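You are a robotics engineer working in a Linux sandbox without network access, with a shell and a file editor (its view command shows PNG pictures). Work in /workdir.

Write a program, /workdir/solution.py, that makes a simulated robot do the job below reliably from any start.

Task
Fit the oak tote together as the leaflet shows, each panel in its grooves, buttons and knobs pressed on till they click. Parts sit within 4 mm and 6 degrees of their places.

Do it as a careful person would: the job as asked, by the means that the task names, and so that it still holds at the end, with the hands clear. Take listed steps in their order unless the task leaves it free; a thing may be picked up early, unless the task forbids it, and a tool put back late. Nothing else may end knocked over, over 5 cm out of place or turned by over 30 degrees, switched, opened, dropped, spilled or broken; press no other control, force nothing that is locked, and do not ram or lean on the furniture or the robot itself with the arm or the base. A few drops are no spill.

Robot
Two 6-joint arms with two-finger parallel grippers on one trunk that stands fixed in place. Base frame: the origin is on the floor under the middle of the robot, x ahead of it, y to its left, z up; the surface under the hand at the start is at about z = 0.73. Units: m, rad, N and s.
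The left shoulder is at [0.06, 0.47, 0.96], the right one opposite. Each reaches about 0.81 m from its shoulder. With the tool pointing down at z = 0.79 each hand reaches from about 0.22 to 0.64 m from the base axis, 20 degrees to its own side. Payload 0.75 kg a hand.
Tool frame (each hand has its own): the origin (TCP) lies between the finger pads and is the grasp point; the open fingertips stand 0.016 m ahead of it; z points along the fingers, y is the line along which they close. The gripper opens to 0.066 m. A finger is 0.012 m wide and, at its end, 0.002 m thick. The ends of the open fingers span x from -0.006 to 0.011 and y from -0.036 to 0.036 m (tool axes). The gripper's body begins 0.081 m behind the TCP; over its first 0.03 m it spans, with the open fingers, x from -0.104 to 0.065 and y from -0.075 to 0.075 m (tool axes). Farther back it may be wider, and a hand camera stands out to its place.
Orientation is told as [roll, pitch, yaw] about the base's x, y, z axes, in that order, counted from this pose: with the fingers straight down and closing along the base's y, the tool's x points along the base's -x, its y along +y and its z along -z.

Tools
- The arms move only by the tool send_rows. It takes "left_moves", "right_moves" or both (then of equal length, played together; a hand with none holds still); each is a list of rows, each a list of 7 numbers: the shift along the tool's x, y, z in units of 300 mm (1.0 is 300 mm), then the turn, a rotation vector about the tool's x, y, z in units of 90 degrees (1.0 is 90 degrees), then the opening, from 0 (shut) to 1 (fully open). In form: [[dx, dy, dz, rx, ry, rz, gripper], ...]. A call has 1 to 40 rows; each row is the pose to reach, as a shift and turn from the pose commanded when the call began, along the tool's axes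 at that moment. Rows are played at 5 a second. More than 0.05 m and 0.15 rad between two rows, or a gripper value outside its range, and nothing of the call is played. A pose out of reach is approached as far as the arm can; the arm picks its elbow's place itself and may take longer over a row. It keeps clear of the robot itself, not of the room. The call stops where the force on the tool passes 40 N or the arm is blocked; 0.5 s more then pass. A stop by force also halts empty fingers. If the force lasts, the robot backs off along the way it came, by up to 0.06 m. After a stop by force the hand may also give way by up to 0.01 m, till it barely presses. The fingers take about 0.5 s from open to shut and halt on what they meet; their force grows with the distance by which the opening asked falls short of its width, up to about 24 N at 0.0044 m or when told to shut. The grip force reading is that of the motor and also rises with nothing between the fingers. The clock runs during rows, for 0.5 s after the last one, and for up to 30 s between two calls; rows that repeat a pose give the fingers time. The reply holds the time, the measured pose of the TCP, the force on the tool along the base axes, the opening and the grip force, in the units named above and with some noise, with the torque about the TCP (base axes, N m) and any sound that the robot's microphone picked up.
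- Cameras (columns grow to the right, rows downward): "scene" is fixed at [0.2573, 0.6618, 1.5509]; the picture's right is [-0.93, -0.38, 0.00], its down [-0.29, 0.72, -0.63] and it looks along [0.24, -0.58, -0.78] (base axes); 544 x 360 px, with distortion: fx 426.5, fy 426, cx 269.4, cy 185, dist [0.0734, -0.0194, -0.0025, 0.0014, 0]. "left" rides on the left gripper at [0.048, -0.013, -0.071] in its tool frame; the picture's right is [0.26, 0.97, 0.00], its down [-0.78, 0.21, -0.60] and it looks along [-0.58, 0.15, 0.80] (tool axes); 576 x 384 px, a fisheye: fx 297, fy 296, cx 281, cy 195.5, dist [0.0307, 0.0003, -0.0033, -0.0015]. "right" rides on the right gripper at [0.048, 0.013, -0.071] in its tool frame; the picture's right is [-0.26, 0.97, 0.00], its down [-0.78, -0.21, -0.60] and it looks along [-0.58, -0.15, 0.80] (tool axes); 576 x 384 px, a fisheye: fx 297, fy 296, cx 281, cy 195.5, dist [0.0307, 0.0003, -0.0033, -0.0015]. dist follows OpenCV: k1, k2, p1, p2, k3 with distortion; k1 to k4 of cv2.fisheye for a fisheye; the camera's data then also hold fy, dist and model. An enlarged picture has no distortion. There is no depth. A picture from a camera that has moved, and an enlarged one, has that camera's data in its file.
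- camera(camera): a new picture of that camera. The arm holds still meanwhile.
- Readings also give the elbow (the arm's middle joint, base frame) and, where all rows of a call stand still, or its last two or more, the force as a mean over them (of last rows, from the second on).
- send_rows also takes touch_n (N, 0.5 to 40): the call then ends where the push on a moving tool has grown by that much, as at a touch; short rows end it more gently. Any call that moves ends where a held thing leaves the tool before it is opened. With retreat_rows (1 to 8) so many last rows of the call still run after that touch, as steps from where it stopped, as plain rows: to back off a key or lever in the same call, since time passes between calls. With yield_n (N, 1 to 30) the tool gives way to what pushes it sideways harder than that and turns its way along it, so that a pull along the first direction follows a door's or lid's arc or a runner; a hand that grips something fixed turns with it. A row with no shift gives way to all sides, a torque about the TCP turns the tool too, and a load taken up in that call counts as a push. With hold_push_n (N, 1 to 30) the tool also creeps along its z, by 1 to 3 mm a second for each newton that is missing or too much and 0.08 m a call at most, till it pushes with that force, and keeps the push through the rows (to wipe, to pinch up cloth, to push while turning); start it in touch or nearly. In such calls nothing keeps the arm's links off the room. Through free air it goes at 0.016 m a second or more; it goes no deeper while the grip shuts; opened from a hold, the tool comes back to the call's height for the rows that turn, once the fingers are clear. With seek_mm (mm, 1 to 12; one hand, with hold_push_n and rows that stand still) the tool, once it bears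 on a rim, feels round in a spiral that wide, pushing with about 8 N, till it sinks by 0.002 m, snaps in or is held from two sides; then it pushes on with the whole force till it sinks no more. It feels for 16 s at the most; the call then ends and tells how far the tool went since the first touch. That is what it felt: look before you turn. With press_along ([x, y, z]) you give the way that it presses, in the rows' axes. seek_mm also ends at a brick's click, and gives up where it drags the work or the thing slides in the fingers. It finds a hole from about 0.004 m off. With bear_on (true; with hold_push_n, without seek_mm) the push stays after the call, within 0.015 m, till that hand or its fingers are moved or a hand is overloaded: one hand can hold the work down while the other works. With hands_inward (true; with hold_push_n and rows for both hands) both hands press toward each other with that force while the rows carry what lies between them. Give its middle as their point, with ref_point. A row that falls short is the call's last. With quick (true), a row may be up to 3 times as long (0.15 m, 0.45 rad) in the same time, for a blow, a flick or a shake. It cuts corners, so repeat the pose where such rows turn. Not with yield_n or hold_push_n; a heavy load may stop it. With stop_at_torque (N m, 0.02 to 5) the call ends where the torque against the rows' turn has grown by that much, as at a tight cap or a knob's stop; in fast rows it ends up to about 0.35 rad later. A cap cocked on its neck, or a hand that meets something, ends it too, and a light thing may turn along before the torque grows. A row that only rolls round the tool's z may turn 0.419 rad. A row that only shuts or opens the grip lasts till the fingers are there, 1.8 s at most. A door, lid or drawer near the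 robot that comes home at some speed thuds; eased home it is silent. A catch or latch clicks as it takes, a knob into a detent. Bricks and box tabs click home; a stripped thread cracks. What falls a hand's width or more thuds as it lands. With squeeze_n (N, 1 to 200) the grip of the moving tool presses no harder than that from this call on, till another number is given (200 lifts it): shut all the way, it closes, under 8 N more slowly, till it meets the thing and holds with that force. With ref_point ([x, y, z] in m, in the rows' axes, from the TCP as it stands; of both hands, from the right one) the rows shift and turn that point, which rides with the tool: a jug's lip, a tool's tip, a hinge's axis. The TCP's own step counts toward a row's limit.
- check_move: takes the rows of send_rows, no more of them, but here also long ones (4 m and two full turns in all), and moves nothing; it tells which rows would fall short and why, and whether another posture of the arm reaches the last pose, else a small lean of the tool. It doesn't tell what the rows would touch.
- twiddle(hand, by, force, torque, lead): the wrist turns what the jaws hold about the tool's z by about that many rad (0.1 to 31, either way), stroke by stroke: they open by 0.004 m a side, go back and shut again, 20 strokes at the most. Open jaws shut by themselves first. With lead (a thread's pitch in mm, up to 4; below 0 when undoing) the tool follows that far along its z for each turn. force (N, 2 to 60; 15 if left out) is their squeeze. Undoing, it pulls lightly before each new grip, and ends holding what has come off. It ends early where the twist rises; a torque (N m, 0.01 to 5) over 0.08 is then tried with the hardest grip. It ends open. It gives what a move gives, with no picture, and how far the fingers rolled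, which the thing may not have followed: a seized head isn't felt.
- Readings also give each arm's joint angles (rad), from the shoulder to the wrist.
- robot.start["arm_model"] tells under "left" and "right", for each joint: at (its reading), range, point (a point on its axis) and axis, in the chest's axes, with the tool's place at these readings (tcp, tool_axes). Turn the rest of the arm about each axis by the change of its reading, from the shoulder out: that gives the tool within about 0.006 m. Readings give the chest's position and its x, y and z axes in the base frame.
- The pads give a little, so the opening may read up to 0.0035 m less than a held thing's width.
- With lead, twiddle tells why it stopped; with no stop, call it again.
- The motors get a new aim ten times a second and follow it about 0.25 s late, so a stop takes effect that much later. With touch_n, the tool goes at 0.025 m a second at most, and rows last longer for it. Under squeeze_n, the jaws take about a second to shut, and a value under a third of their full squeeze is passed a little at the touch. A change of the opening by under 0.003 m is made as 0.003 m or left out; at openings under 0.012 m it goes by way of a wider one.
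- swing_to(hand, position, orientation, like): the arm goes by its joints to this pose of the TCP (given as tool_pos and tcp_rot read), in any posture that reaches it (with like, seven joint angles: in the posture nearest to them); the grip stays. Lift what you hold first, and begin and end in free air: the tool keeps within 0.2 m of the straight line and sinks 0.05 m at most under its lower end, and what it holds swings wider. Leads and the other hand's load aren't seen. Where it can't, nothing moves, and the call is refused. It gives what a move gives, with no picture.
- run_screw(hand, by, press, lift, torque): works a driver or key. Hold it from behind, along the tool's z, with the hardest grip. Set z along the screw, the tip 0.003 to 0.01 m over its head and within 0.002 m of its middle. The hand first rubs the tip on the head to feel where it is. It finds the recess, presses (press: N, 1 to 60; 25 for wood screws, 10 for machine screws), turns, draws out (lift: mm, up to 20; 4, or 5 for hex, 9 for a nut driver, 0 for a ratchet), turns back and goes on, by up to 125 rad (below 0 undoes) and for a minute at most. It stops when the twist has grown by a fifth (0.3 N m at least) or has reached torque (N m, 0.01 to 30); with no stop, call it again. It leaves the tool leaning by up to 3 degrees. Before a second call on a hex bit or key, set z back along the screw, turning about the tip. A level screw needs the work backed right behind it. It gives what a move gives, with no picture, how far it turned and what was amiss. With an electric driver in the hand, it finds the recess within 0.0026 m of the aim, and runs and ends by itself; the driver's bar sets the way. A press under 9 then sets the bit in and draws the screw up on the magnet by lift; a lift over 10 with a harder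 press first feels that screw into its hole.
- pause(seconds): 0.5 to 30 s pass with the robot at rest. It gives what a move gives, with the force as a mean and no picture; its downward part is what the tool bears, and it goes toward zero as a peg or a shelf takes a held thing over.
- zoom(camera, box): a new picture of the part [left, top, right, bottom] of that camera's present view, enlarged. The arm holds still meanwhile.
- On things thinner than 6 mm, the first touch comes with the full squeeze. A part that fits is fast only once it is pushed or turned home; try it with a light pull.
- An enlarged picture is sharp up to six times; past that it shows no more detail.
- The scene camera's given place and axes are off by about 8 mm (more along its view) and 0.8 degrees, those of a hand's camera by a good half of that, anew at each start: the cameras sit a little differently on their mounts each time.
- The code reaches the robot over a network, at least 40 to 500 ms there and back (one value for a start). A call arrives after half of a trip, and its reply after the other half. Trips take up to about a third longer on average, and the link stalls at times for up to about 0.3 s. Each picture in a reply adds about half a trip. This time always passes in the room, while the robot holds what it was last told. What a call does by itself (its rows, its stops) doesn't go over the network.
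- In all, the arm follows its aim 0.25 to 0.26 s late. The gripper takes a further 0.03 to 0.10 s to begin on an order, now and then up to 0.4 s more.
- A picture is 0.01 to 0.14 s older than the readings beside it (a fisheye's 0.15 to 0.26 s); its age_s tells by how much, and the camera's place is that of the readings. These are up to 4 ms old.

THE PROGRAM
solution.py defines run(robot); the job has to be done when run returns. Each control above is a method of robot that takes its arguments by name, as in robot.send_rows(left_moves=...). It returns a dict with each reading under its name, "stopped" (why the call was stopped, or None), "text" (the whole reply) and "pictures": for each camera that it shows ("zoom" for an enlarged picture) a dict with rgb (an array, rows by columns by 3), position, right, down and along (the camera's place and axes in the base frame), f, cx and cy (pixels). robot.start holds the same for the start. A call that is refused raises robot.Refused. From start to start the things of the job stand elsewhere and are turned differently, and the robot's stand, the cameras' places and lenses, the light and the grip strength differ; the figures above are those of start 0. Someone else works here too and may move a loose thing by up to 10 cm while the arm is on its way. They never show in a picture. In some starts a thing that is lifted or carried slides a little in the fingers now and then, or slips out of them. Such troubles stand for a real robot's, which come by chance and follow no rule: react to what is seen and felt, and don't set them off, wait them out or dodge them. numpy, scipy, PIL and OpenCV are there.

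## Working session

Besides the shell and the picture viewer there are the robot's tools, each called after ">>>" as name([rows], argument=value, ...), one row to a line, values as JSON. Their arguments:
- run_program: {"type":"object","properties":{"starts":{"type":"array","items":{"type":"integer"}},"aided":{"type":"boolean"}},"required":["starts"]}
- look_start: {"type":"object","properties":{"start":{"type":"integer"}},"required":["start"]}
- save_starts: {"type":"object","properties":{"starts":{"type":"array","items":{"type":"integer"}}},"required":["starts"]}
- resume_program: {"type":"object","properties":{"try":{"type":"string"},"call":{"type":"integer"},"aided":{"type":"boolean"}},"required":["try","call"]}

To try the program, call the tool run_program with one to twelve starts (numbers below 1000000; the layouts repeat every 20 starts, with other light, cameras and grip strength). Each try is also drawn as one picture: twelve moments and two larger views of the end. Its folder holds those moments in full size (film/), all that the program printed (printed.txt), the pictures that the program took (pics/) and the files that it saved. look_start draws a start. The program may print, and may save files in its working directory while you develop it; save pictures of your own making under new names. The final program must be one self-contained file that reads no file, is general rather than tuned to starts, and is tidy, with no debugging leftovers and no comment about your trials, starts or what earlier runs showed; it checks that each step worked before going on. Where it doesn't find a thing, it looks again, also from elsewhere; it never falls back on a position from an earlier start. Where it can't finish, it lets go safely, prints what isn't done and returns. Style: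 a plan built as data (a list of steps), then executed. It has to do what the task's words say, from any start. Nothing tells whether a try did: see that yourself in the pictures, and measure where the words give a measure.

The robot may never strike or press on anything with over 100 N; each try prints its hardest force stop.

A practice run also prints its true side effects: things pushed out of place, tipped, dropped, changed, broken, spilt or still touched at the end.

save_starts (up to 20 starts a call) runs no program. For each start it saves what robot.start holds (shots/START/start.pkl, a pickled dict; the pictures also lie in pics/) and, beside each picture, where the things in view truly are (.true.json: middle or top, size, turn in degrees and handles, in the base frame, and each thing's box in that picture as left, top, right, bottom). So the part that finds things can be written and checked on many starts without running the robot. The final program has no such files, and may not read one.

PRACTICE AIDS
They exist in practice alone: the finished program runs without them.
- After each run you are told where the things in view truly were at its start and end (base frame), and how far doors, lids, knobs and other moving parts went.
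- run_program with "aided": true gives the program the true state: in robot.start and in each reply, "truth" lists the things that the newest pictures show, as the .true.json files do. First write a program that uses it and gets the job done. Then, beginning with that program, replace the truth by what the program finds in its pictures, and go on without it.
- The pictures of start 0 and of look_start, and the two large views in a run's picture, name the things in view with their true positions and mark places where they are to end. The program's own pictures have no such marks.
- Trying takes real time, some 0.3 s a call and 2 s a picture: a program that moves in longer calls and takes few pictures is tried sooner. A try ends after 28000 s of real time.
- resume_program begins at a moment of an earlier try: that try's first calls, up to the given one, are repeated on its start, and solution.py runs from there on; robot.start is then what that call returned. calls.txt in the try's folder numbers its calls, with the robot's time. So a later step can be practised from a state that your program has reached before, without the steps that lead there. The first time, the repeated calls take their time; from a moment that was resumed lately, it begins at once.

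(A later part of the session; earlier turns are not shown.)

```bash
cd /workdir && cat src/h_plan.py src/g_find.py
```

```text
# --------------------------------------------------------------------------------------
# Choosing grasps: which hand picks a part up, whether it is passed on, and which hand fits it
# --------------------------------------------------------------------------------------
PINCH = np.array([3, 0, 7]) * MM   # the middle of the pads' touch, in the tool's frame
TIP = np.array([6, 0, 16]) * MM     # where the shut fingers touch what they press on
STANDOFF = 45 * MM
PASSING, RESTING = 4.0, 6.0        # the costs of one handover and of setting a part down to take it anew
TILTS = (-45, -30, -15, 0, 15, 25, 35, 45, 55, 65, 78, 90, 102, 115, 128, 140)


def grasp(point, heading, tilt, roll=0):
    R = about(0, roll * DEG) @ about(2, heading * DEG) @ about(1, -tilt * DEG) @ TOOL_DOWN
    return pose(R, np.array(point) * MM - R @ PINCH)


def in_holder(thing):
    return thing.kind in HOLDERS and thing.T[2, 2] > 0.99


def backed(T, distance):
    return T @ shift(z=-distance)


class Closing:
    """A way of shutting the fingers on a part: askew, so that it turns to the pads; higher up; or with less play."""

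    def __init__(self, roll=0, yaw=0, higher=0, slack=9.5):
        self.skew = twist(np.r_[0, 0, 0, roll * DEG, 0, yaw * DEG], PINCH)
        self.higher, self.slack = higher * MM, slack * MM
        self.askew = bool(roll or yaw)
        self.cost = abs(roll) / 5 + abs(yaw) / 8 + higher / 7 + (9.5 - slack) / 5

    def tool(self, T):
        return moved(T, UP * self.higher) @ self.skew


PLAIN, RAISED = Closing(), Closing(higher=3.5)
CLOSINGS = sorted((Closing(roll, yaw, higher, slack) for roll in (0, -12, 12) for higher in (0, 3.5)
                   for yaw, slack in ((0, 9.5), (0, 5.5), (-18, 9.5), (18, 9.5))), key=lambda closing: closing.cost)


class Handling:
    """The grasps of one kind of part, as tool poses in its frame, with what each costs when fitting the part.

    `lift` is the way up after a pick, `alike` holds the turns that leave the part as it is, `rests` the sides that
    may be uppermost when it is set down, each with a cost, `leans` the angles by which it may then still have to tip,
    and `drops` the heights above its place from which it may be left to slide home."""

    def __init__(self, kind, grasps, lift, alike, rests=(), leans=(0,), drops=(0,)):
        self.bulk, self.extent = SHAPES[kind].bulk, SHAPES[kind].extent
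        self.lift, self.alike, self.rests, self.leans, self.drops = lift * MM, alike, rests, leans, np.array(drops) * MM
        G, costs = (np.array(x) for x in zip(*grasps))
        fits = BODY.bulk.at(G).gap(self.bulk) > 6 * MM
        self.G, self.costs, self.rows = G[fits], costs[fits], {}

    def width(self, G):
        return np.ptp(G[..., :3, 1] @ self.extent.T, axis=-1)

    def opening(self, G, closing=PLAIN):
        return self.width(G) + 2 * closing.slack

    def cost(self, G):
        """The cost of the listed grasp that is most like G."""
        return self.costs[np.argmin(np.linalg.norm(self.G[:, :3, 3] - G[:3, 3], axis=1) + 0.05 * turn_between(self.G, G))]

    def restings(self, G):
        """The ways to set the part down from grasp G: their cost, its pose when let go and its pose at rest."""
        for up, cost in self.rests:
            if abs(up @ G[:3, 1]) < 0.125 and up @ G[:3, 2] < -0.3:
                R = axes_from(up, G[:3, 1]).T
                for lean in self.leans:
                    yield cost + abs(lean) / 15, self.grounded(about(1, lean * DEG) @ R), self.grounded(R)

    def grounded(self, R):
        """The pose in which the part, so turned, touches the level plane at the origin with its middle above it."""
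        points = self.extent @ R.T
        return pose(R, -np.r_[(points.min(0) + points.max(0))[:2] / 2, points[:, 2].min()])

    def passes_from(self, G):
        """The cost of handing the part over between grasp G and each listed grasp."""
        gaps, some = np.zeros(len(self.G)), np.flatnonzero(self.G[:, :3, 2] @ G[:3, 2] < 0.5)
        others, open_hand = self.G[some], hand_boxes(self.opening(G))
        coming = hand_boxes(self.opening(others)).at(np.array([others, backed(others, 0.02)]))
        leaving = open_hand.at(G) + open_hand.at(backed(G, 0.02))
        gaps[some] = np.minimum(coming.gap(hand_boxes(self.width(G)).at(G), 0.012).min(0),
                                hand_boxes(self.width(others)).at(others).gap(leaving, 0.012))
        return np.where(gaps > 2.5 * MM, PASSING + 4 * (1 - gaps / 0.012) ** 2, NEVER)

    def passed(self, values):
        """For each listed grasp, the least cost by way of a handover to a hand whose grasps have these values."""
        best = np.full(len(values), NEVER)
        order = np.argsort(values)[:(values < NEVER).sum()]
        for k in np.r_[order[:25], order[25::1 + len(order) // 35]]:
            if k not in self.rows:
                self.rows[k] = self.passes_from(self.G[k])
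            best = np.minimum(best, self.rows[k] + values[k])
        return best


def post_grasps(heights):
    return [(grasp((0, 0, h), a, t), h / 60 + (abs(t - 25) / 40) ** 2 + (t < 0))
            for a in (0, 90, 180, 270) for t in TILTS for h in heights]


def panel_grasps():
    return [(grasp((x, 0, z), a, t), abs(x) / 40 + min(abs(t - 15) / 40, 1.3) ** 2 + (t < 0) + (z > 20) / 2)
            for a in (0, 180) for t in (-45, -30, -15, 0, 8, 15, 25, 35, 45, 55, 65, 75, 82, 90, 115, 140)
            for x in (-40, -28, -14, 0, 14, 28, 40) for z in (-15, 0, 16, 25)]


def bar_grasps():
    return [(grasp((x, 0, 0), a, t, roll), abs(x) / 30 + (abs(t - 15) / 40) ** 2 + (t < 0) + roll % 180 / 45)
            for a in (0, 180) for t in TILTS[:-4] for x in (-58, -25, 0, 25, 58) for roll in (0, 90, 180, 270)]


def cap_grasps(height, middle):
    """Grasps from above to fit it by, and others by which to turn it over."""
    return ([(grasp((0, 0, height), a, t), (abs(t - 15) / 35) ** 2)
             for a in range(0, 360, 15) for t in (-20, 0, 10, 20, 30, 40, 50)]
            + [(grasp((0, 0, middle), a, t), NEVER)
               for a in range(0, 360, 15) for t in (-150, -120, -90, -60, 65, 78, 90, 102, 115, 130, 145, 160, 180)])


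FLANKS = [(side, 0) for side in (EX, -EX, EY, -EY)]
CAP_RESTS = [(EZ, 0)] + [(T[:3, 0], 4) for T in turns(24)]
HANDLING = {
    "tall post": Handling("tall post", post_grasps((30, 65, 95, 122)), 30, turns(2), FLANKS),
    "corner post": Handling("corner post", post_grasps((14, 35, 55)), 30, turns(1), FLANKS + [(EZ, 1)]),
    "panel": Handling("panel", panel_grasps(), 45, turns(2), [(EZ, 40), (-EZ, 40), (EX, 60), (-EX, 60)], drops=(0, 12, 24, 34, 44)),
    "bar": Handling("bar", bar_grasps(), 25, np.concatenate([turns(2), turns(2) @ pose(about(0, math.pi))]),
                    [(side, 0) for side in (EY, -EY, EZ, -EZ)]),
    "button": Handling("button", cap_grasps(12.5, 8), 25, turns(24), CAP_RESTS, (0, -22, 22)),
    "knob": Handling("knob", cap_grasps(15, 11), 25, turns(24), CAP_RESTS, (0, -22, 22)),
}
MEETING_TURNS = pose(Rotation.random(900, random_state=0).as_matrix())
MEETING_POINTS = [(x, y, z) for x in (0.3, 0.38) for y in (-0.1, 0, 0.1) for z in (0.92, 0.99, 1.06)]


class Planner:
    def __init__(self, room):
        self.room = room

    def access(self, arm, tools, widths, obstacles, rise, slack=PLAIN.slack, margin=1.5 * MM, spare=-0.08):
        """Cost of working with the tool at each of these poses: coming in open, and going up by `rise` shut."""
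        costs, q = np.full(len(tools), NEVER), arm.posture(tools)
        some = np.flatnonzero((arm.chain.room(q) > spare) & (tools[:, 2, 2] < 0.3))
        tools = tools[some]
        q = arm.posture(np.array([tools, backed(tools, STANDOFF / 2), backed(tools, STANDOFF)]
                                 + [moved(tools, UP * rise * share) for share in (0.33, 0.67, 1)]))
        room = arm.chain.room(q).min(0)
        ok = (room > spare) & (np.ptp(q, axis=0).max(-1) < 0.9 + 3 * rise)
        if ok.any():
            shut = np.broadcast_to(widths, costs.shape)[some[ok]]
            gap = arm.boxes(q[:, ok], shut + np.repeat([[2 * slack], [0]], 3, 0), False).gap(obstacles, 0.012).min(0)
            cramped = (1 - gap / 0.012) ** 2 + 2 * np.maximum(1 - gap / (4 * MM), 0)
            stretched = 2 * np.maximum(1 - room[ok] / 0.3, 0) ** 2 + 30 * np.maximum(0.05 - room[ok], 0)
            costs[some[ok]] = np.where(gap > margin, cramped + stretched, NEVER)
        return costs

    def picks(self, arm, thing, obstacles, enough=1.2):
        """For each listed grasp, the cost of picking the part up and the best closing; `enough` ends the search."""
        how = HANDLING[thing.kind]
        costs, widths, tools, rise = [], how.width(how.G), thing.T @ how.G, self.room.way_up(thing, how.lift)
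        for closing in itertools.takewhile(lambda closing: not (closing.askew and in_holder(thing)), CLOSINGS):
            if costs and np.min(costs) < closing.cost + enough:
                break
            costs.append(closing.cost + self.access(arm, closing.tool(tools), widths, obstacles, rise, closing.slack, -MM))
        return np.min(costs, 0), [CLOSINGS[k] for k in np.argmin(costs, 0)]

    def easiest_pick(self, thing, obstacles):
        nearer = min(self.room.arms, key=lambda arm: norm(thing.middle() - arm.chain.shoulder))
        cost = self.picks(nearer, thing, obstacles, 2)[0].min()
        return cost if cost < 3 else min(cost, self.picks(self.room.other(nearer), thing, obstacles, 2)[0].min())

    def fits(self, arm, thing, G, goal, rise):
        """The cost of fitting the part at the goal, by height of letting go, way in which it is alike, and grasp."""
        how, obstacles = HANDLING[thing.kind], self.room.obstacles(without=[thing])
        tools, widths = ((goal @ how.alike)[:, None] @ G).reshape(-1, 4, 4), np.tile(how.width(G), len(how.alike))
        costs = [self.access(arm, moved(tools, UP * drop), widths, obstacles, rise - drop) + (drop > 0) + drop / 0.02
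                 for drop in how.drops]
        return np.reshape(costs, (len(costs), len(how.alike), len(G)))

    def direct(self, thing, goal, rise):
        """For each arm and listed grasp, the cost of fitting the part."""
        how, costs = HANDLING[thing.kind], {}
        some = np.flatnonzero(how.costs < NEVER)
        for arm in self.room.arms:
            costs[arm] = how.costs.copy()
            costs[arm][some] += self.fits(arm, thing, how.G[some], goal, rise).min((0, 1))
        return costs

    def values(self, kind, direct, handovers):
        """For each arm and listed grasp, the least cost of fitting the part with up to so many handovers."""
        values = direct
        for _ in range(handovers):
            values = {arm: np.minimum(direct[arm], HANDLING[kind].passed(values[self.room.other(arm)])) for arm in direct}
        return values

    def resting_place(self, giver, thing, G, values, obstacles, beat=NEVER):
        """The best way, if one costs less than `beat`, to set the part down from grasp G where a hand can take it by a
        grasp of good value: the cost, the part's pose when let go and its pose at rest."""
        how, room, best = HANDLING[thing.kind], self.room, (beat, None, None)
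        restings, least = list(how.restings(G)), RESTING + min(costs.min() for costs in values.values())
        if not restings or least >= beat:
            return best
        spots, options = room.free_spots(thing, obstacles), []
        for extra, released, resting in restings:
            for top, place, crowded in spots:
                T = shift(*place) @ turns(16)
                costs = extra + crowded + self.access(giver, T @ released @ G, how.width(G), obstacles, how.lift)
                costs[~room.bears(top, thing, T @ resting)] = NEVER
                options += [(costs[k], T[k] @ released, T[k] @ resting) for k in np.argsort(costs)[:1 + 2 * (resting[2, 2] < 0.9 or len(how.alike) < 9)]]
        for cost, released, resting in sorted(options, key=first)[:30]:
            for arm in room.arms if cost + least < best[0] else ():
                good = values[arm] < best[0]
                tools, widths = RAISED.tool(resting @ how.G[good]), how.width(how.G[good])
                taking = self.access(arm, tools, widths, obstacles, how.lift) + values[arm][good]
                best = min(best, (RESTING + cost + taking.min(initial=NEVER), released, resting), key=first)
        return best

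    def meeting(self, giver, thing, given, taken):
        """The part's pose in the air at which the other hand can take it over, or None."""
        taker, how = self.room.other(giver), HANDLING[thing.kind]
        middle = (given[:3, 3] + taken[:3, 3]) / 2
        T = np.concatenate([pose(MEETING_TURNS, p - MEETING_TURNS[:, :3, :3] @ middle) for p in MEETING_POINTS])
        cost, postures = 5 * T[:, 2, 3], []
        for arm, G in ((giver, given), (taker, taken)):
            q = arm.posture(np.array([T @ G, backed(T @ G, STANDOFF)]))
            room = arm.chain.room(q).min(0)
            cost += np.where((room > 0.12) & (np.abs(q[1] - q[0]).max(1) < 0.6), 0, NEVER)
            cost += 0.15 * (q[0, :, 3] ** 2 + q[0, :, 5] ** 2) + 3 * np.maximum(0.5 - room, 0)
            postures.append(q)
        order = np.argsort(cost)[:min(150, (cost < NEVER).sum())]
        if not len(order):
            return None
        obstacles = self.room.obstacles(without=[thing])
        boxes = [arm.boxes(q[:, order], how.opening(given), False) for arm, q in zip((giver, taker), postures)]
        gap = np.minimum(boxes[0].gap(obstacles).min(0), boxes[1].gap(obstacles).min(0))
        free = order[np.minimum(gap, how.bulk.at(T[order]).gap(obstacles)) > 0.028]
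        return T[free[0]] if len(free) else None


# --------------------------------------------------------------------------------------
# Finding the base board, and calibrating the arms on it
# --------------------------------------------------------------------------------------
def board_guesses(pic, least):
    """Places of the base board that fit at least so many of its six holes to dark spots in a picture."""
    z = TABLE + MAT + BOARD
    xy = np.stack(np.meshgrid(np.arange(0.2, 0.85, 1.5 * MM), np.arange(-0.6, 0.6, 1.5 * MM), indexing="ij"), -1)
    uv = pic.project(np.dstack([xy, np.full(xy.shape[:2], z)]))
    light = sample(pic.tone()[..., 0], uv)
    dark = cv2.blur(cv2.morphologyEx(light, cv2.MORPH_BLACKHAT, np.ones((13, 13), np.uint8)), (7, 7))
    peaks = (dark == cv2.dilate(dark, np.ones((15, 15), np.uint8))) & (dark > 0.25) & pic.inside(uv, 4)
    spots = (xy[peaks] @ (1, 1j))[np.argsort(-dark[peaks])[:40]]
    holes = np.array(HOLES) @ (1, 1j)
    guesses = []
    for a, b in itertools.permutations(spots, 2):
        if abs(abs(b - a) / PITCH - 1) < 0.1:
            for i, j in ((0, 1), (0, 3), (1, 4), (1, 2)):
                turn = (b - a) / (holes[j] - holes[i])
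                centre = a - holes[i] * turn
                misses = np.abs((centre + holes * turn)[:, None] - spots).min(1)
                guesses.append((np.maximum(1 - (misses / (12 * MM)) ** 2, 0).sum(), centre, turn))
    kept = []
    for votes, centre, turn in sorted(guesses, key=lambda g: -g[0]):
        if votes > least - 0.7 and len(kept) < 3 and all(abs(centre - T[:2, 3] @ (1, 1j)) > 0.03 for T in kept):
            kept.append(upright((centre.real, centre.imag, z), wrap(np.angle(turn), math.pi)))
    return kept


def sight_board(pic, known):
    """The fit of the base board in a picture from an uncalibrated camera, and its pose there."""
    guesses = [T for T in board_guesses(pic, 4 if known else 5) if not known or norm((T - known.T)[:2, 3]) < PITCH / 2]
    fits = [(Fit([pic], [(SHAPES["base"], T)], [], T[:3, 3], spread((5, 5, 12), (2.5, 2.5, 2)), 200), T) for T in guesses]
    found, T = max(fits, key=lambda f: f[0].support, default=(None, None))
    return (found, found.motion @ T) if found and found.score > 0.45 and found.support > 18 else (None, None)


def look_at(room, arm, target, distance, swing, tilt, reach, roll=0):
    """A picture of all within `reach` of the target; `swing` is counted from the arm's own bearing on it."""
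    bearing = math.atan2(*(target - arm.chain.shoulder)[1::-1])
    T = room.viewpoint(arm, target, distance, bearing + swing * arm.side * DEG, tilt * DEG, roll * arm.side * DEG)
    if T is None:
        return None
    room.set_opening(arm, FULL_GAP)
    room.make_way(arm, [T])
    room.go(arm, T)
    pic = arm.picture(target, reach)
    solids = room.other(arm).solids(room.other(arm).q) + [one.held.solid() for one in room.arms if one.held]
    pic.screens += [(shape, inv(pic.T) @ T) for shape, T in solids]
    return pic


def calibrate(room):
    """Sights the base board from several postures of each arm. Gives the calibration and the pictures."""
    calibration, base, pics, target = Calibration(room.arms), None, [], np.array([0.48, -0.06, TABLE])
    elsewhere = itertools.cycle((0.15, -0.27, -0.06))
    for arm in room.arms:
        room.park(room.other(arm))
        seen = 0
        for distance, swing, tilt, roll in SIGHTINGS * 3:
            reach = 0.23 if base else 0.3
            pic = look_at(room, arm, target, distance, swing, tilt, reach, roll) if seen < len(SIGHTINGS) else None
            if pic is None:
                continue
            if not any(one.arm is arm for one in pics):
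                arm.find_mount([pic, arm.picture(arm.tool()[:3, 3], 0.055)])
            pics.append(pic)
            found, T = sight_board(pic, base)
            if found:
                base = base or Thing("base", upright(T[:3, 3], yaw_of(T)))
                calibration.add(pic, base, found, T)
                calibration.solve()
                seen += 1
            if base:
                target = base.T[:3, 3]
            else:
                target = (board_guesses(pic, 4) + [shift(0.48, next(elsewhere), TABLE)])[0][:3, 3]
        if seen < 3:
            raise Trouble(f"the {arm.name} camera does not find the base board")
    for pic in pics:
        pic.arm.correct(pic)
    return calibration, pics


def look_round(room, base, turned=0):
    """Pictures of the table on both sides of the base board, each place from several sides."""
    pics = []
    for arm in room.arms[::-1]:
        for x, y, swings in SURVEY:
            target = np.array([*(base.T[:2, 3] + (x, y * arm.side)), TABLE + 0.03])
            pics += [look_at(room, arm, target, 0.35, swing + turned, 28, 0.23) for swing in swings]
        room.park(arm)
    return [pic for pic in pics if pic]


SIGHTINGS = [(0.36, 20, 20, 0), (0.33, 50, 25, 25), (0.3, -30, 35, -20), (0.3, 5, 45, 30), (0.3, 40, 45, -35)]
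SURVEY = [(-0.13, 0.1, (60, -60)), (0.1, 0.17, (-40, 40)), (0.1, 0.35, (45, -45)), (-0.12, 0.34, (-75, 0, 75))]
```

```bash
cd /workdir && cat src/f_room.py src/g_search.py
```

```text
# --------------------------------------------------------------------------------------
# The room: what stands where, and ways through it
# --------------------------------------------------------------------------------------
TABLE = 0.73
UP = EZ
NEVER = 1e3
PITCHED = 13 * DEG   # the angle between the fingers and a line of sight that passes well ahead of them
STRIDE = np.array([0.6, 0.6, 0.45, 0.2, 0.25, 0.12])   # metres that the hand sweeps for a radian of each joint
TRUNK = Boxes.between([[(-0.3, -0.5, -0.175), (0.118, 0.5, -0.115)], [(-0.1, -0.08, -0.13), (0.08, 0.08, 0.04)]])
UNSURVEYED = Boxes.between([[(0.2, -1, 0), (1.2, 1, TABLE + 0.21)], [(0.66, -1, 0), (1.2, 1, 1.1)]])


def looking(arm, target, distance, heading, tilt, roll=0.0):
    """Tool poses from which the camera sees the target between the fingers; `tilt` is counted from straight down."""
    sight = about(2, heading) @ about(1, -tilt) @ TOOL_DOWN @ about(2, roll)
    R = sight @ about(1, PITCHED)
    return pose(R, target - sight[:, :, 2] * distance[:, None] - R @ arm.mount[:3, 3])


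class Room:
    def __init__(self, robot):
        self.arms = [Arm(robot, "left"), Arm(robot, "right")]
        self.things, self.mat, self.table = [], None, TABLE
        self.trunk = sum((TRUNK.at(shift(*arm.chain.shoulder)) for arm in self.arms), Boxes())
        self.furniture, self.fringe = UNSURVEYED, Boxes()

    def other(self, arm):
        return self.arms[arm is self.arms[0]]

    def idle(self):
        return [arm for arm in self.arms if not arm.held]

    def all(self, kind):
        return [thing for thing in self.things if thing.kind == kind]

    def standing(self, without=()):
        return [thing for thing in self.things if thing not in without and all(thing is not a.held for a in self.arms)]

    def support(self, point):
        """The height of the board, mat or table under a point."""
        for board in self.all("base") + self.all("stand") + [self.mat]:
            if (np.abs(apply(inv(board.T), point)[:2]) < board.shape.extent.max(0)[:2]).all():
                return board.T[2, 3]
        return self.table

    def bodies(self, without=()):
        return sum((thing.shape.bulk.at(thing.T) for thing in self.standing(without)), self.furniture)

    def obstacles(self, arm=None, without=()):
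        """All that `arm` must keep clear of; with no arm, all but the arms."""
        boxes = self.bodies(without) + self.trunk + self.fringe
        if arm:
            other = self.other(arm)
            boxes += other.boxes(other.q, load=other.held not in without)
        return boxes

    def solids(self, arm, without=()):
        """All that may hide something from this arm's camera, but for its own fingers."""
        other = self.other(arm)
        return [thing.solid() for thing in self.things if thing not in without] + other.solids(other.q)

    def way_up(self, thing, least):
        """How far a part has to be lifted to come free of all that stands about it."""
        rises = np.arange(least, 0.17, 0.01)
        gaps = thing.shape.bulk.at(moved(thing.T, np.outer(rises, UP))).gap(self.bodies([thing]))
        return rises[np.argmax(gaps > 2 * MM)]

    def free_spots(self, thing, obstacles):
        """Roomy places, well apart and near to both hands: what bears each, the point, and a cost for the crowding."""
        tops, found = [self.mat] + self.all("stand") * (thing.kind in TINTS), []
        for top in tops:
            hx, hy = top.shape.extent.max(0)[:2] - 0.022
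            points = apply(top.T, list(itertools.product(np.arange(-hx, hx, 0.01), np.arange(-hy, hy, 0.01), [0])))
            above = obstacles.bounds()[0][:, 2] + obstacles.bounds()[1][:, 2] > top.T[2, 3] + 3 * MM
            clear = Boxes.between([(0, 0, 0), (0, 0, 0.1)]).at(pose(None, points)).gap(Boxes(obstacles.T[above], obstacles.half[above]), 0.08)
            far = np.max([np.linalg.norm((points - arm.chain.shoulder)[:, :2], axis=1) for arm in self.arms], 0)
            found += [(max(d, 0.57) - 2.5 * c, top, p, 2 - c / 0.04) for p, c, d in zip(points, clear, far) if c > 0.028]
        spots = []
        for _, top, point, crowded in sorted(found, key=first):
            if len(spots) < 12 and all(norm(point - spot[1]) > 0.04 for spot in spots):
                spots.append((top, point, crowded))
        return spots

    def bears(self, top, thing, T):
        """For each pose, whether the thing would lie wholly on that top and clear of all else."""
        boxes = thing.shape.bulk.at(inv(top.T) @ T)
        centres, halves = boxes.bounds()
        others = sum((one.shape.bulk.at(inv(top.T) @ one.T) for one in self.standing([thing, top])), Boxes())
        return ((np.abs(centres) + halves)[..., :2] < top.shape.extent.max(0)[:2]).all((-1, -2)) & (boxes.gap(others) > 0.012)

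    def ways_out(self, arm, q):
        """Postures with the hand higher up, drawn back along its fingers, or drawn in toward its shoulder."""
        T = arm.tool(q)
        inward = unit((arm.chain.shoulder - T[:3, 3]) * (1, 1, 0))
        shifts = [UP * up - T[:3, 2] * back + inward * drawn for up in (0, 0.02, 0.05, 0.1, 0.17)
                  for back, drawn in ((0, 0), (0.025, 0), (0.06, 0), (0.12, 0), (0, 0.04), (0, 0.1))]
        options = arm.posture(moved(T, np.array(shifts[1:])))
        return options[(arm.chain.room(options) > -0.1) & (np.abs(options - q).max(1) < 1.5)]

    def route(self, arm, goal, margin, samples):
        """Postures that lead to the goal with the margin kept, or as much of it as the ends allow; or None."""
        ends, obstacles, rng = np.array([arm.want, goal]), self.obstacles(arm), np.random.default_rng(samples)
        room_at_ends = arm.boxes(ends).gap(obstacles)

        def free(q):
            allowed = (room_at_ends + 0.15 * cdist(q * STRIDE, ends * STRIDE)).min(1)
            return arm.boxes(q).gap(obstacles, margin) > np.minimum(margin, allowed) - 1.5 * MM

        def line(a, b):
            return np.linspace(a, b, 2 + int(norm((b - a) * STRIDE) / 0.008))

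        nodes = np.vstack([self.ways_out(arm, q) for q in ends] + [ends])
        a, b = rng.choice(nodes, (2, samples))
        mixed = a + (b - a) * rng.random((samples, 6)) + rng.normal(size=(samples, 6)) * rng.random((samples, 1)) * 0.12 / STRIDE
        nodes = np.vstack([nodes[:-2], mixed[arm.chain.room(mixed) > -0.1]])
        nodes = np.vstack([ends, nodes[free(nodes)]])
        costs, tried = cdist(nodes * STRIDE, nodes * STRIDE) ** 1.3, set()
        for _ in range(60 + samples):
            before = dijkstra(costs, indices=1, return_predecessors=True)[1]
            way = [0]
            while way[-1] > 1 or len(way) == 1:
                way.append(before[way[-1]])
            if way[-1] != 1:
                return None
            for i, j in zip(way, way[1:]):
                if (i, j) not in tried and not free(line(nodes[i], nodes[j])).all():
                    costs[i, j] = costs[j, i] = 0
                    break
                tried.add((i, j))
            else:
                corners = nodes[way]
                path = [corners[:1]]
                while len(corners) > 1:
                    k = next(k for k in range(len(corners) - 1, 0, -1) if k == 1 or free(line(corners[0], corners[k])).all())
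                    path.append(line(corners[0], corners[k])[1:])
                    corners = corners[k:]
                return np.vstack(path)
        return None

    def go(self, arm, T):
        """Takes the hand to a pose by a free way, the slower the nearer it passes to anything."""
        if arm.room(T) < -0.14:
            raise Trouble(f"out of the {arm.name} hand's reach")
        paths = (self.route(arm, arm.posture(T), margin * MM, samples) for margin, samples in ((20, 40), (14, 200), (8, 400)))
        path = next((path for path in paths if path is not None), None)
        if path is None:
            raise Trouble(f"no free way for the {arm.name} hand")
        gaps = ndimage.minimum_filter1d(arm.boxes(path).gap(self.obstacles(arm), 0.035), 7)
        stopped = arm.follow(path, np.maximum(gaps, 0.012))
        if stopped:
            raise Trouble(f"the {arm.name} hand was stopped: {stopped}")

    def set_opening(self, arm, opening):
        """Opens or narrows empty fingers, after drawing them clear of whatever they stand beside."""
        if arm.held or abs(opening - arm.opening) < MM:
            return
        q, obstacles = np.vstack([arm.want, self.ways_out(arm, arm.want)]), self.obstacles(arm)
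        gaps = np.min([arm.boxes(q, gap).gap(obstacles, 0.015) for gap in np.linspace(arm.gap, opening, 5)], 0)
        best = np.argmax(gaps - 0.01 * np.linalg.norm((q - q[0]) * STRIDE, axis=1))
        if best:
            self.go(arm, arm.tool(q[best]))
        arm.grip(opening, 2)

    def park(self, arm):
        T = pose(about(2, -0.3 * arm.side) @ TOOL_DOWN, (0.3, 0.47 * arm.side, 1.05))
        if norm(arm.tool()[:3, 3] - T[:3, 3]) > 0.03:
            self.go(arm, T)

    def make_way(self, arm, poses):
        """Sends the other arm home if it stands near where this one is going."""
        other = self.other(arm)
        if arm.boxes(arm.posture(np.array(poses))).gap(other.boxes(other.q), 0.06).min() < 0.05:
            self.park(other)

    def watch(self, arm, points, poses):
        """Puts this arm's camera where it sees the points from another side than the working hand, which will
        pass through `poses`. Tells whether there is such a place."""
        worker, target = self.other(arm), np.mean(points, 0)
        grid = np.array(list(itertools.product((0.17, 0.22, 0.28, 0.35, 0.43), np.arange(-12, 12) * 15 * DEG,
                                               np.arange(25, 80, 10) * DEG)))
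        T = np.concatenate([arm.tool(arm.want)[None], looking(arm, target, *grid.T)])
        q, cameras = arm.posture(T), T @ arm.mount
        rays, sight = target - cameras[:, :3, 3], T[:, :3, :3] @ about(1, -PITCHED)[:, 2]
        length, rays = np.linalg.norm(rays, axis=1), unit(rays)
        apart = unit(rays[:, :2]) @ unit((target - (worker.tool() @ worker.mount)[:3, 3])[:2])
        cost = 3 * apart ** 2 + (length / 0.25) ** 2 + 4 * (rays[:, 2] + 0.55) ** 2
        cost += 0.1 * np.sum((q - arm.want) ** 2, 1) + 0.7 * (np.arange(len(T)) > 0)
        cost[(arm.chain.room(q) < 0.08) | (np.sum(rays * sight, 1) < 0.97)] = NEVER
        order = np.argsort(cost)[:min(150, (cost < NEVER).sum())]
        passing = worker.boxes(worker.posture(np.array(poses)), FULL_GAP)
        obstacles = self.obstacles(arm) + Boxes(passing.T.reshape(-1, 4, 4), np.tile(passing.half, (len(poses), 1)))
        solids, best = self.solids(arm), (NEVER, None)
        for k in order[arm.boxes(q[order], FULL_GAP).gap(obstacles) > 0.028] if len(order) else ():
            if cost[k] < best[0]:
                best = min(best, (cost[k] + 6 * hidden(cameras[k, :3, 3], np.array(points), solids).mean(), k))
        if best[1]:
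            self.set_opening(arm, FULL_GAP)
            self.go(arm, T[best[1]])
        return best[1] is not None

    def viewpoint(self, arm, target, distance, heading, tilt, roll=0.0):
        """The free tool pose nearest to the wish from which the camera looks at the target."""
        grid = np.array(list(itertools.product((0, 0.03, 0.06, 0.1, 0.15, 0.2), np.arange(-6, 7) * 15 * DEG,
                                               np.arange(-3, 6) * 10 * DEG)))
        T = looking(arm, target, *(grid + (distance, heading, tilt)).T, roll)
        q = arm.posture(T)
        cost = np.sum((grid / (0.06, 30 * DEG, 15 * DEG)) ** 2, 1)
        order = [k for k in np.argsort(cost) if arm.chain.room(q[k]) > 0.1]
        obstacles = self.obstacles(arm)
        for part in np.array_split(order, 1 + len(order) // 30):
            free = part[arm.boxes(q[part], None if arm.held else FULL_GAP).gap(obstacles) > 0.025] if len(part) else []
            if len(free):
                return T[free[0]]
        return None


# --------------------------------------------------------------------------------------
# Telling what stands where
# --------------------------------------------------------------------------------------
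LYING, ON_EDGE, LEVEL = about(1, math.pi / 2), about(0, math.pi / 2), np.eye(3)
STILL = [LEVEL]
FALLEN = [about(2, yaw) @ about(1, pitch * DEG) for yaw in (0, math.pi) for pitch in (0, -12, 12)]
LEANING = [about(2, yaw) @ about(1, pitch * DEG) @ about(0, roll * DEG)
           for yaw in (0, math.pi) for pitch in (0, -13, 13, -26, 26) for roll in (0, 45)]
PROPPED = (MAT + 14 * MM, MAT + 7 * MM, MAT + 21 * MM)
RESTS = {   # how a kind of part may rest, the heights above the table of what may bear it, and how it may lean there
    "panel": [(LEVEL, (MAT + 4.7 * MM, MAT), STILL)],
    "tall post": [(LEVEL, (MAT + BOARD - TENON_LENGTH,), STILL), (LYING, (MAT, 0), FALLEN), (LYING, PROPPED, LEANING)],
    "corner post": [(LEVEL, (MAT, 0), STILL), (LYING, (MAT, 0), FALLEN), (LYING, PROPPED, LEANING)],
    "bar": [(LEVEL, (MAT, 0), STILL), (ON_EDGE, (MAT, 0), STILL), (LEVEL, PROPPED, LEANING[:10]),
            (ON_EDGE, PROPPED, LEANING[:10:2])],
}
TINTS = {"button": (0.42, 9), "knob": (0.1, 0.42)}
CAP_TURNS = ([LEVEL, about(0, math.pi)] + [about(2, k * math.pi / 3) @ about(1, 27 * DEG) for k in range(6)]
             + [about(2, k * math.pi / 6) @ LYING for k in range(12)])
TWINS = {"corner post": turns(4), "tall post": turns(4)[:2]}   # turns that leave the outline as it is
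KIT = {"panel": 6, "tall post": 2, "button": 4, "knob": 2, "bar": 1, "corner post": 4}
HOLDERS = {"tall post": "stand", "panel": "rack"}
FRINGE = Boxes.between([[(x, side * (MAT_HALF[1] + y), -MAT), (0.6, side, z)] for side in (-1, 1)   # room that is left to
                        for x, y, z in ((-0.25, 0.1, 0.035), (MAT_HALF[0] + 0.05, 0.13, 0.115))])   # things beside the mat
SURE, LIKELY = 0.44, 0.37   # how well the pictures must show a part


def showing(pic, thing, solids):
    """The share of a thing that a picture should show."""
    eye, points = pic.T[:3, 3], apply(thing.T, thing.shape.extent[::1 + len(thing.shape.extent) // 16])
    shown = pic.inside(pic.project(points), 5) & ((points - eye) @ pic.T[:3, 2] > 0)
    if shown.any():
        shown &= ~hidden(eye, points, [(shape, pic.T @ T) for shape, T in pic.screens] + in_view(pic, solids), 2 * MM)
    return shown.mean()


def best_fit(pics, solids, kind, poses, cov, guesses=30, count=6):
    """Fits a thing near each pose to the pictures that show it best; gives the best share of edges found and its pose."""
    fits = []
    for T in poses:
        thing = Thing(kind, T)
        worth = [showing(pic, thing, solids) ** 2 * pic.f[0] / norm(thing.middle() - pic.T[:3, 3]) for pic in pics]
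        some = [pics[k] for k in np.argsort(worth)[::-1][:count] if worth[k] > 0.15 * max(worth)]
        found = Fit(some, [thing.solid()], solids, thing.middle(), cov, guesses, 540 // max(len(some), 3))
        fits.append((found.score * min(1.0, 0.4 + 0.6 * len(some) / min(3, len(pics))), found.motion @ T))
    return max(fits, key=first)


def groove_signs(pic, post, solids):
    """For each side of a post: 1 if the picture shows a groove's dark stripe on it, -1 if it shows none, else 0."""
    eye, signs, solids = pic.T[:3, 3], np.zeros(4), solids + [(shape, pic.T @ T) for shape, T in pic.screens]
    across, up = np.meshgrid(np.linspace(-9, 9, 19) * MM, np.linspace(6, 65, 20) * MM)
    for k, side in enumerate(post.T @ turns(4)):
        points = apply(side, np.dstack([np.full(up.shape, POST_HALF), across, up]))
        ray, uv = unit(eye - points.mean((0, 1))) @ side[:3, :3], pic.project(points)
        if ray[0] > max(0.15, 0.55 * abs(ray[1])):
            rows = (pic.inside(uv, 3) & ~hidden(eye, points.reshape(-1, 3), solids, -1.5 * MM).reshape(up.shape)).all(1)
            if rows.sum() > 3:
                light = sample(pic.tone()[..., 0], uv[rows])
                dip = np.median(np.minimum(light[:, :6].max(1), light[:, -6:].max(1)) - light[:, 4:-4].min(1))
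                signs[k] = int(dip > 0.3) - int(dip < 0.15)
    return signs


def cap_poses(room, kind, place):
    """The ways in which a button or knob can rest at a place: flat, on its side, or tipped over an edge."""
    extent, poses = SHAPES[kind].extent, []
    supports = {room.support(place + (x, y, 0)) for x, y in square(0, 0, 7 * MM)}
    for R, support in itertools.product(CAP_TURNS, supports):
        middle = R[:, 2] * extent[:, 2].max() / 2
        poses.append(pose(R, (*(place - middle)[:2], support - (extent @ R[2]).min())))
    return poses


class Search:
    """Finds things in pictures from many sides, within a window of the table."""

    def __init__(self, room, pics, lowest, highest):
        self.room, self.pics, self.view = room, pics, PlanView(pics, lowest, highest)

    def best(self, kind, poses, cov, **options):
        return best_fit(self.pics, [one.solid() for one in self.room.standing()], kind, poses, cov, **options)

    def fixture(self, kind, poses):
        """The level thing that fits the pictures best near one of the poses."""
        _, T = self.best(kind, poses, spread((2, 2, 0.5), (0.1, 0.1, 0.7)), count=12)
        return Thing(kind, upright((*T[:2, 3], poses[0][2, 3]), yaw_of(T)))

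    def board(self, kind, z, half):
        return self.fixture(kind, [T for _, T in self.view.outlines(z, half, 2)])

    def rack(self, z):
        """The rack with its panels, from the row that their upper edges form."""
        tops = [T for _, T in self.view.outlines(z + SLOTS[0][2, 3] + PANEL_HALF[2], PANEL_HALF[:2], 9)]
        poses = [upright((*T[:2, 3], z), yaw_of(T) - math.pi / 2) @ shift(x=-slot[0, 3]) for T in tops[:4] for slot in SLOTS]
        misses = [sum(min(0.015, *(norm((T @ slot - top)[:2, 3]) for top in tops)) for slot in SLOTS) for T in poses]
        return self.fixture("full rack", [poses[k] for k in np.argsort(misses)[:3]])

    def leaflet(self, beyond):
        _, foot = self.view.outlines(self.room.table, (0, 0.21), 1, 20 * DEG, self.view.xy[..., 0] > beyond)[0]
        poses = [foot @ pose(about(1, 30 * DEG), (0, y, 4 * MM)) for y in np.linspace(-0.15, 0.15, 11)]
        return Thing("leaflet", self.best("leaflet", poses, spread((3, 12, 3), (0.3, 3, 0.7), foot), count=14)[1])

    def guesses(self, kind):
        """Batches of places, each with how plain it is, the poses that the part may have there and their covariance."""
        shape, table = SHAPES[kind], self.room.table
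        if kind in TINTS:
            radius, _, height = shape.extent.max(0)
            for support in (MAT, MAT + BOARD):
                yield [(share, cap_poses(self.room, kind, T[:3, 3]), spread((2.5, 2.5, 1), 7))
                       for share, T in self.view.blobs(table + support + height / 2, radius, *TINTS[kind], 20) if share > 0.2]
        for R, supports, leans in RESTS.get(kind, ()):
            body = shape.cores.reshape(-1, 3)
            body = (body[body[:, 2] >= 0] if kind in TWINS else body) @ R.T
            half, middle = np.ptp(body, axis=0)[:2] / 2, (body.min(0) + body.max(0)) / 2
            ways = [pose(lean @ R, -UP * np.ptp(body[:, 2]) / 2) @ shift(*-R.T @ middle) for lean in leans]
            tilt = 0.7 if leans is STILL and kind != "bar" else 5
            for support in supports:
                places = self.view.outlines(table + support + body[:, 2].max() - (shape.extent @ R[2]).min(), half, 60)
                yield [(share, [T @ way for way in ways], spread((2, 2, 0.8 + 0.6 * tilt), (tilt, tilt, 0.06 / max(half))))
                       for share, T in places]

    def free(self, kind, T, slack=4.5 * MM):
        """Whether a part could be there without sinking into anything but its own holder."""
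        holders = self.room.all(HOLDERS.get(kind)) if T[2, 2] > 0.95 else []
        return SHAPES[kind].bulk.at(T).gap(self.room.bodies(holders)) > -slack

    def find(self, kind, count):
        """Adds the parts of a kind that it finds to the room, looking on till it is sure of so many."""
        found, sure = [], 0
        for batch in self.guesses(kind):
            batch = ((share, [T for T in poses if self.free(kind, T, 5.5 * MM if kind == "panel" else 9 * MM)], cov) for share, poses, cov in batch)
            for share, poses, cov in itertools.islice((guess for guess in batch if guess[1]), count - sure + 4):
                score, T = self.best(kind, poses, cov)
                if score > 0.25:
                    score, T = self.best(kind, T @ TWINS.get(kind, turns(1)), cov / 4, guesses=10, count=8)
                    found.append((math.sqrt(score * share), T))
            sure += self.admit(kind, found, SURE, len(found))
            if sure >= count:
                return
        self.admit(kind, found, LIKELY, count - sure)

    def find_missing(self):
        for kind, count in missing(self.room).items():
            self.find(kind, count)

    def admit(self, kind, found, least, most):
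        added = 0
        for score, T in sorted(found, key=first, reverse=True):
            if score > least and added < most and self.free(kind, T):
                thing, solids = Thing(kind, T), [one.solid() for one in self.room.standing()]
                if kind in GROOVES:
                    thing.signs += np.sign(sum(groove_signs(pic, thing, solids) for pic in self.pics))
                self.room.things.append(thing)
                added += 1
        return added


def table_window(base):
    return base.T[:3, 3] - (0.27, 0.5, 0), base.T[:3, 3] + (0.33, 0.52, 0)


def survey(room, calibration, pics):
    """Finds the fixtures, calibrates the arms anew on them, and finds the parts."""
    base = calibration.landmarks[0]
    search, top = Search(room, pics, *table_window(base)), base.T[2, 3]
    mat, stand, rack = search.board("mat", top - BOARD, MAT_HALF), search.board("stand", top, STAND_HALF), search.rack(top - BOARD)
    for doubt in (spread(3, 0.6), spread(1, 0.25)):
        calibration.sightings = []
        for pic, landmark in itertools.product(pics, (base, stand, rack, mat)):
            solids = [one.solid() for one in (base, stand, rack) if one is not landmark]
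            found = Fit([pic], [landmark.solid()], solids, pic.T[:3, 3] + 0.3 * pic.T[:3, 2], doubt)
            if found.score > 0.45 and found.support > 8:
                calibration.add(pic, landmark, found, found.motion @ landmark.T)
        calibration.solve()
        for pic in pics:
            pic.arm.correct(pic)
    search = Search(room, pics, *table_window(base))
    room.mat, room.table = mat, mat.T[2, 3] - MAT
    leaflet = search.leaflet(base.T[0, 3] + 0.18)
    room.furniture = (Boxes.between([(0.2, -1, 0), (1.2, 1, room.table)]) + mat.shape.bulk.at(mat.T)
                      + leaflet.shape.bulk.at(leaflet.T))
    room.fringe = FRINGE.at(mat.T)
    room.things = [base, stand, Thing("rack", rack.T)] + [Thing("panel", rack.T @ slot) for slot in SLOTS]
    search.find_missing()


def look_for_missing(room, near=None):
    """Looks for the parts that the room lacks: about a place first, if one is given, then over the whole table."""
    base = room.all("base")[0]
    if near is not None:
        target = np.array([*near[:2], room.table + 0.03])
        arm = min(room.arms, key=lambda arm: norm(target - arm.chain.shoulder))
        pics = [look_at(room, arm, target, 0.3, swing, 25, 0.19) for swing in (-75, -25, 25, 75)]
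        if sum(map(bool, pics)) > 1:
            Search(room, [pic for pic in pics if pic], target - 0.19, target + 0.19).find_missing()
    for swing in (20, -20):
        if missing(room):
            Search(room, look_round(room, base, swing), *table_window(base)).find_missing()


def missing(room):
    return {kind: count - len(room.all(kind)) for kind, count in KIT.items() if count > len(room.all(kind))}
```

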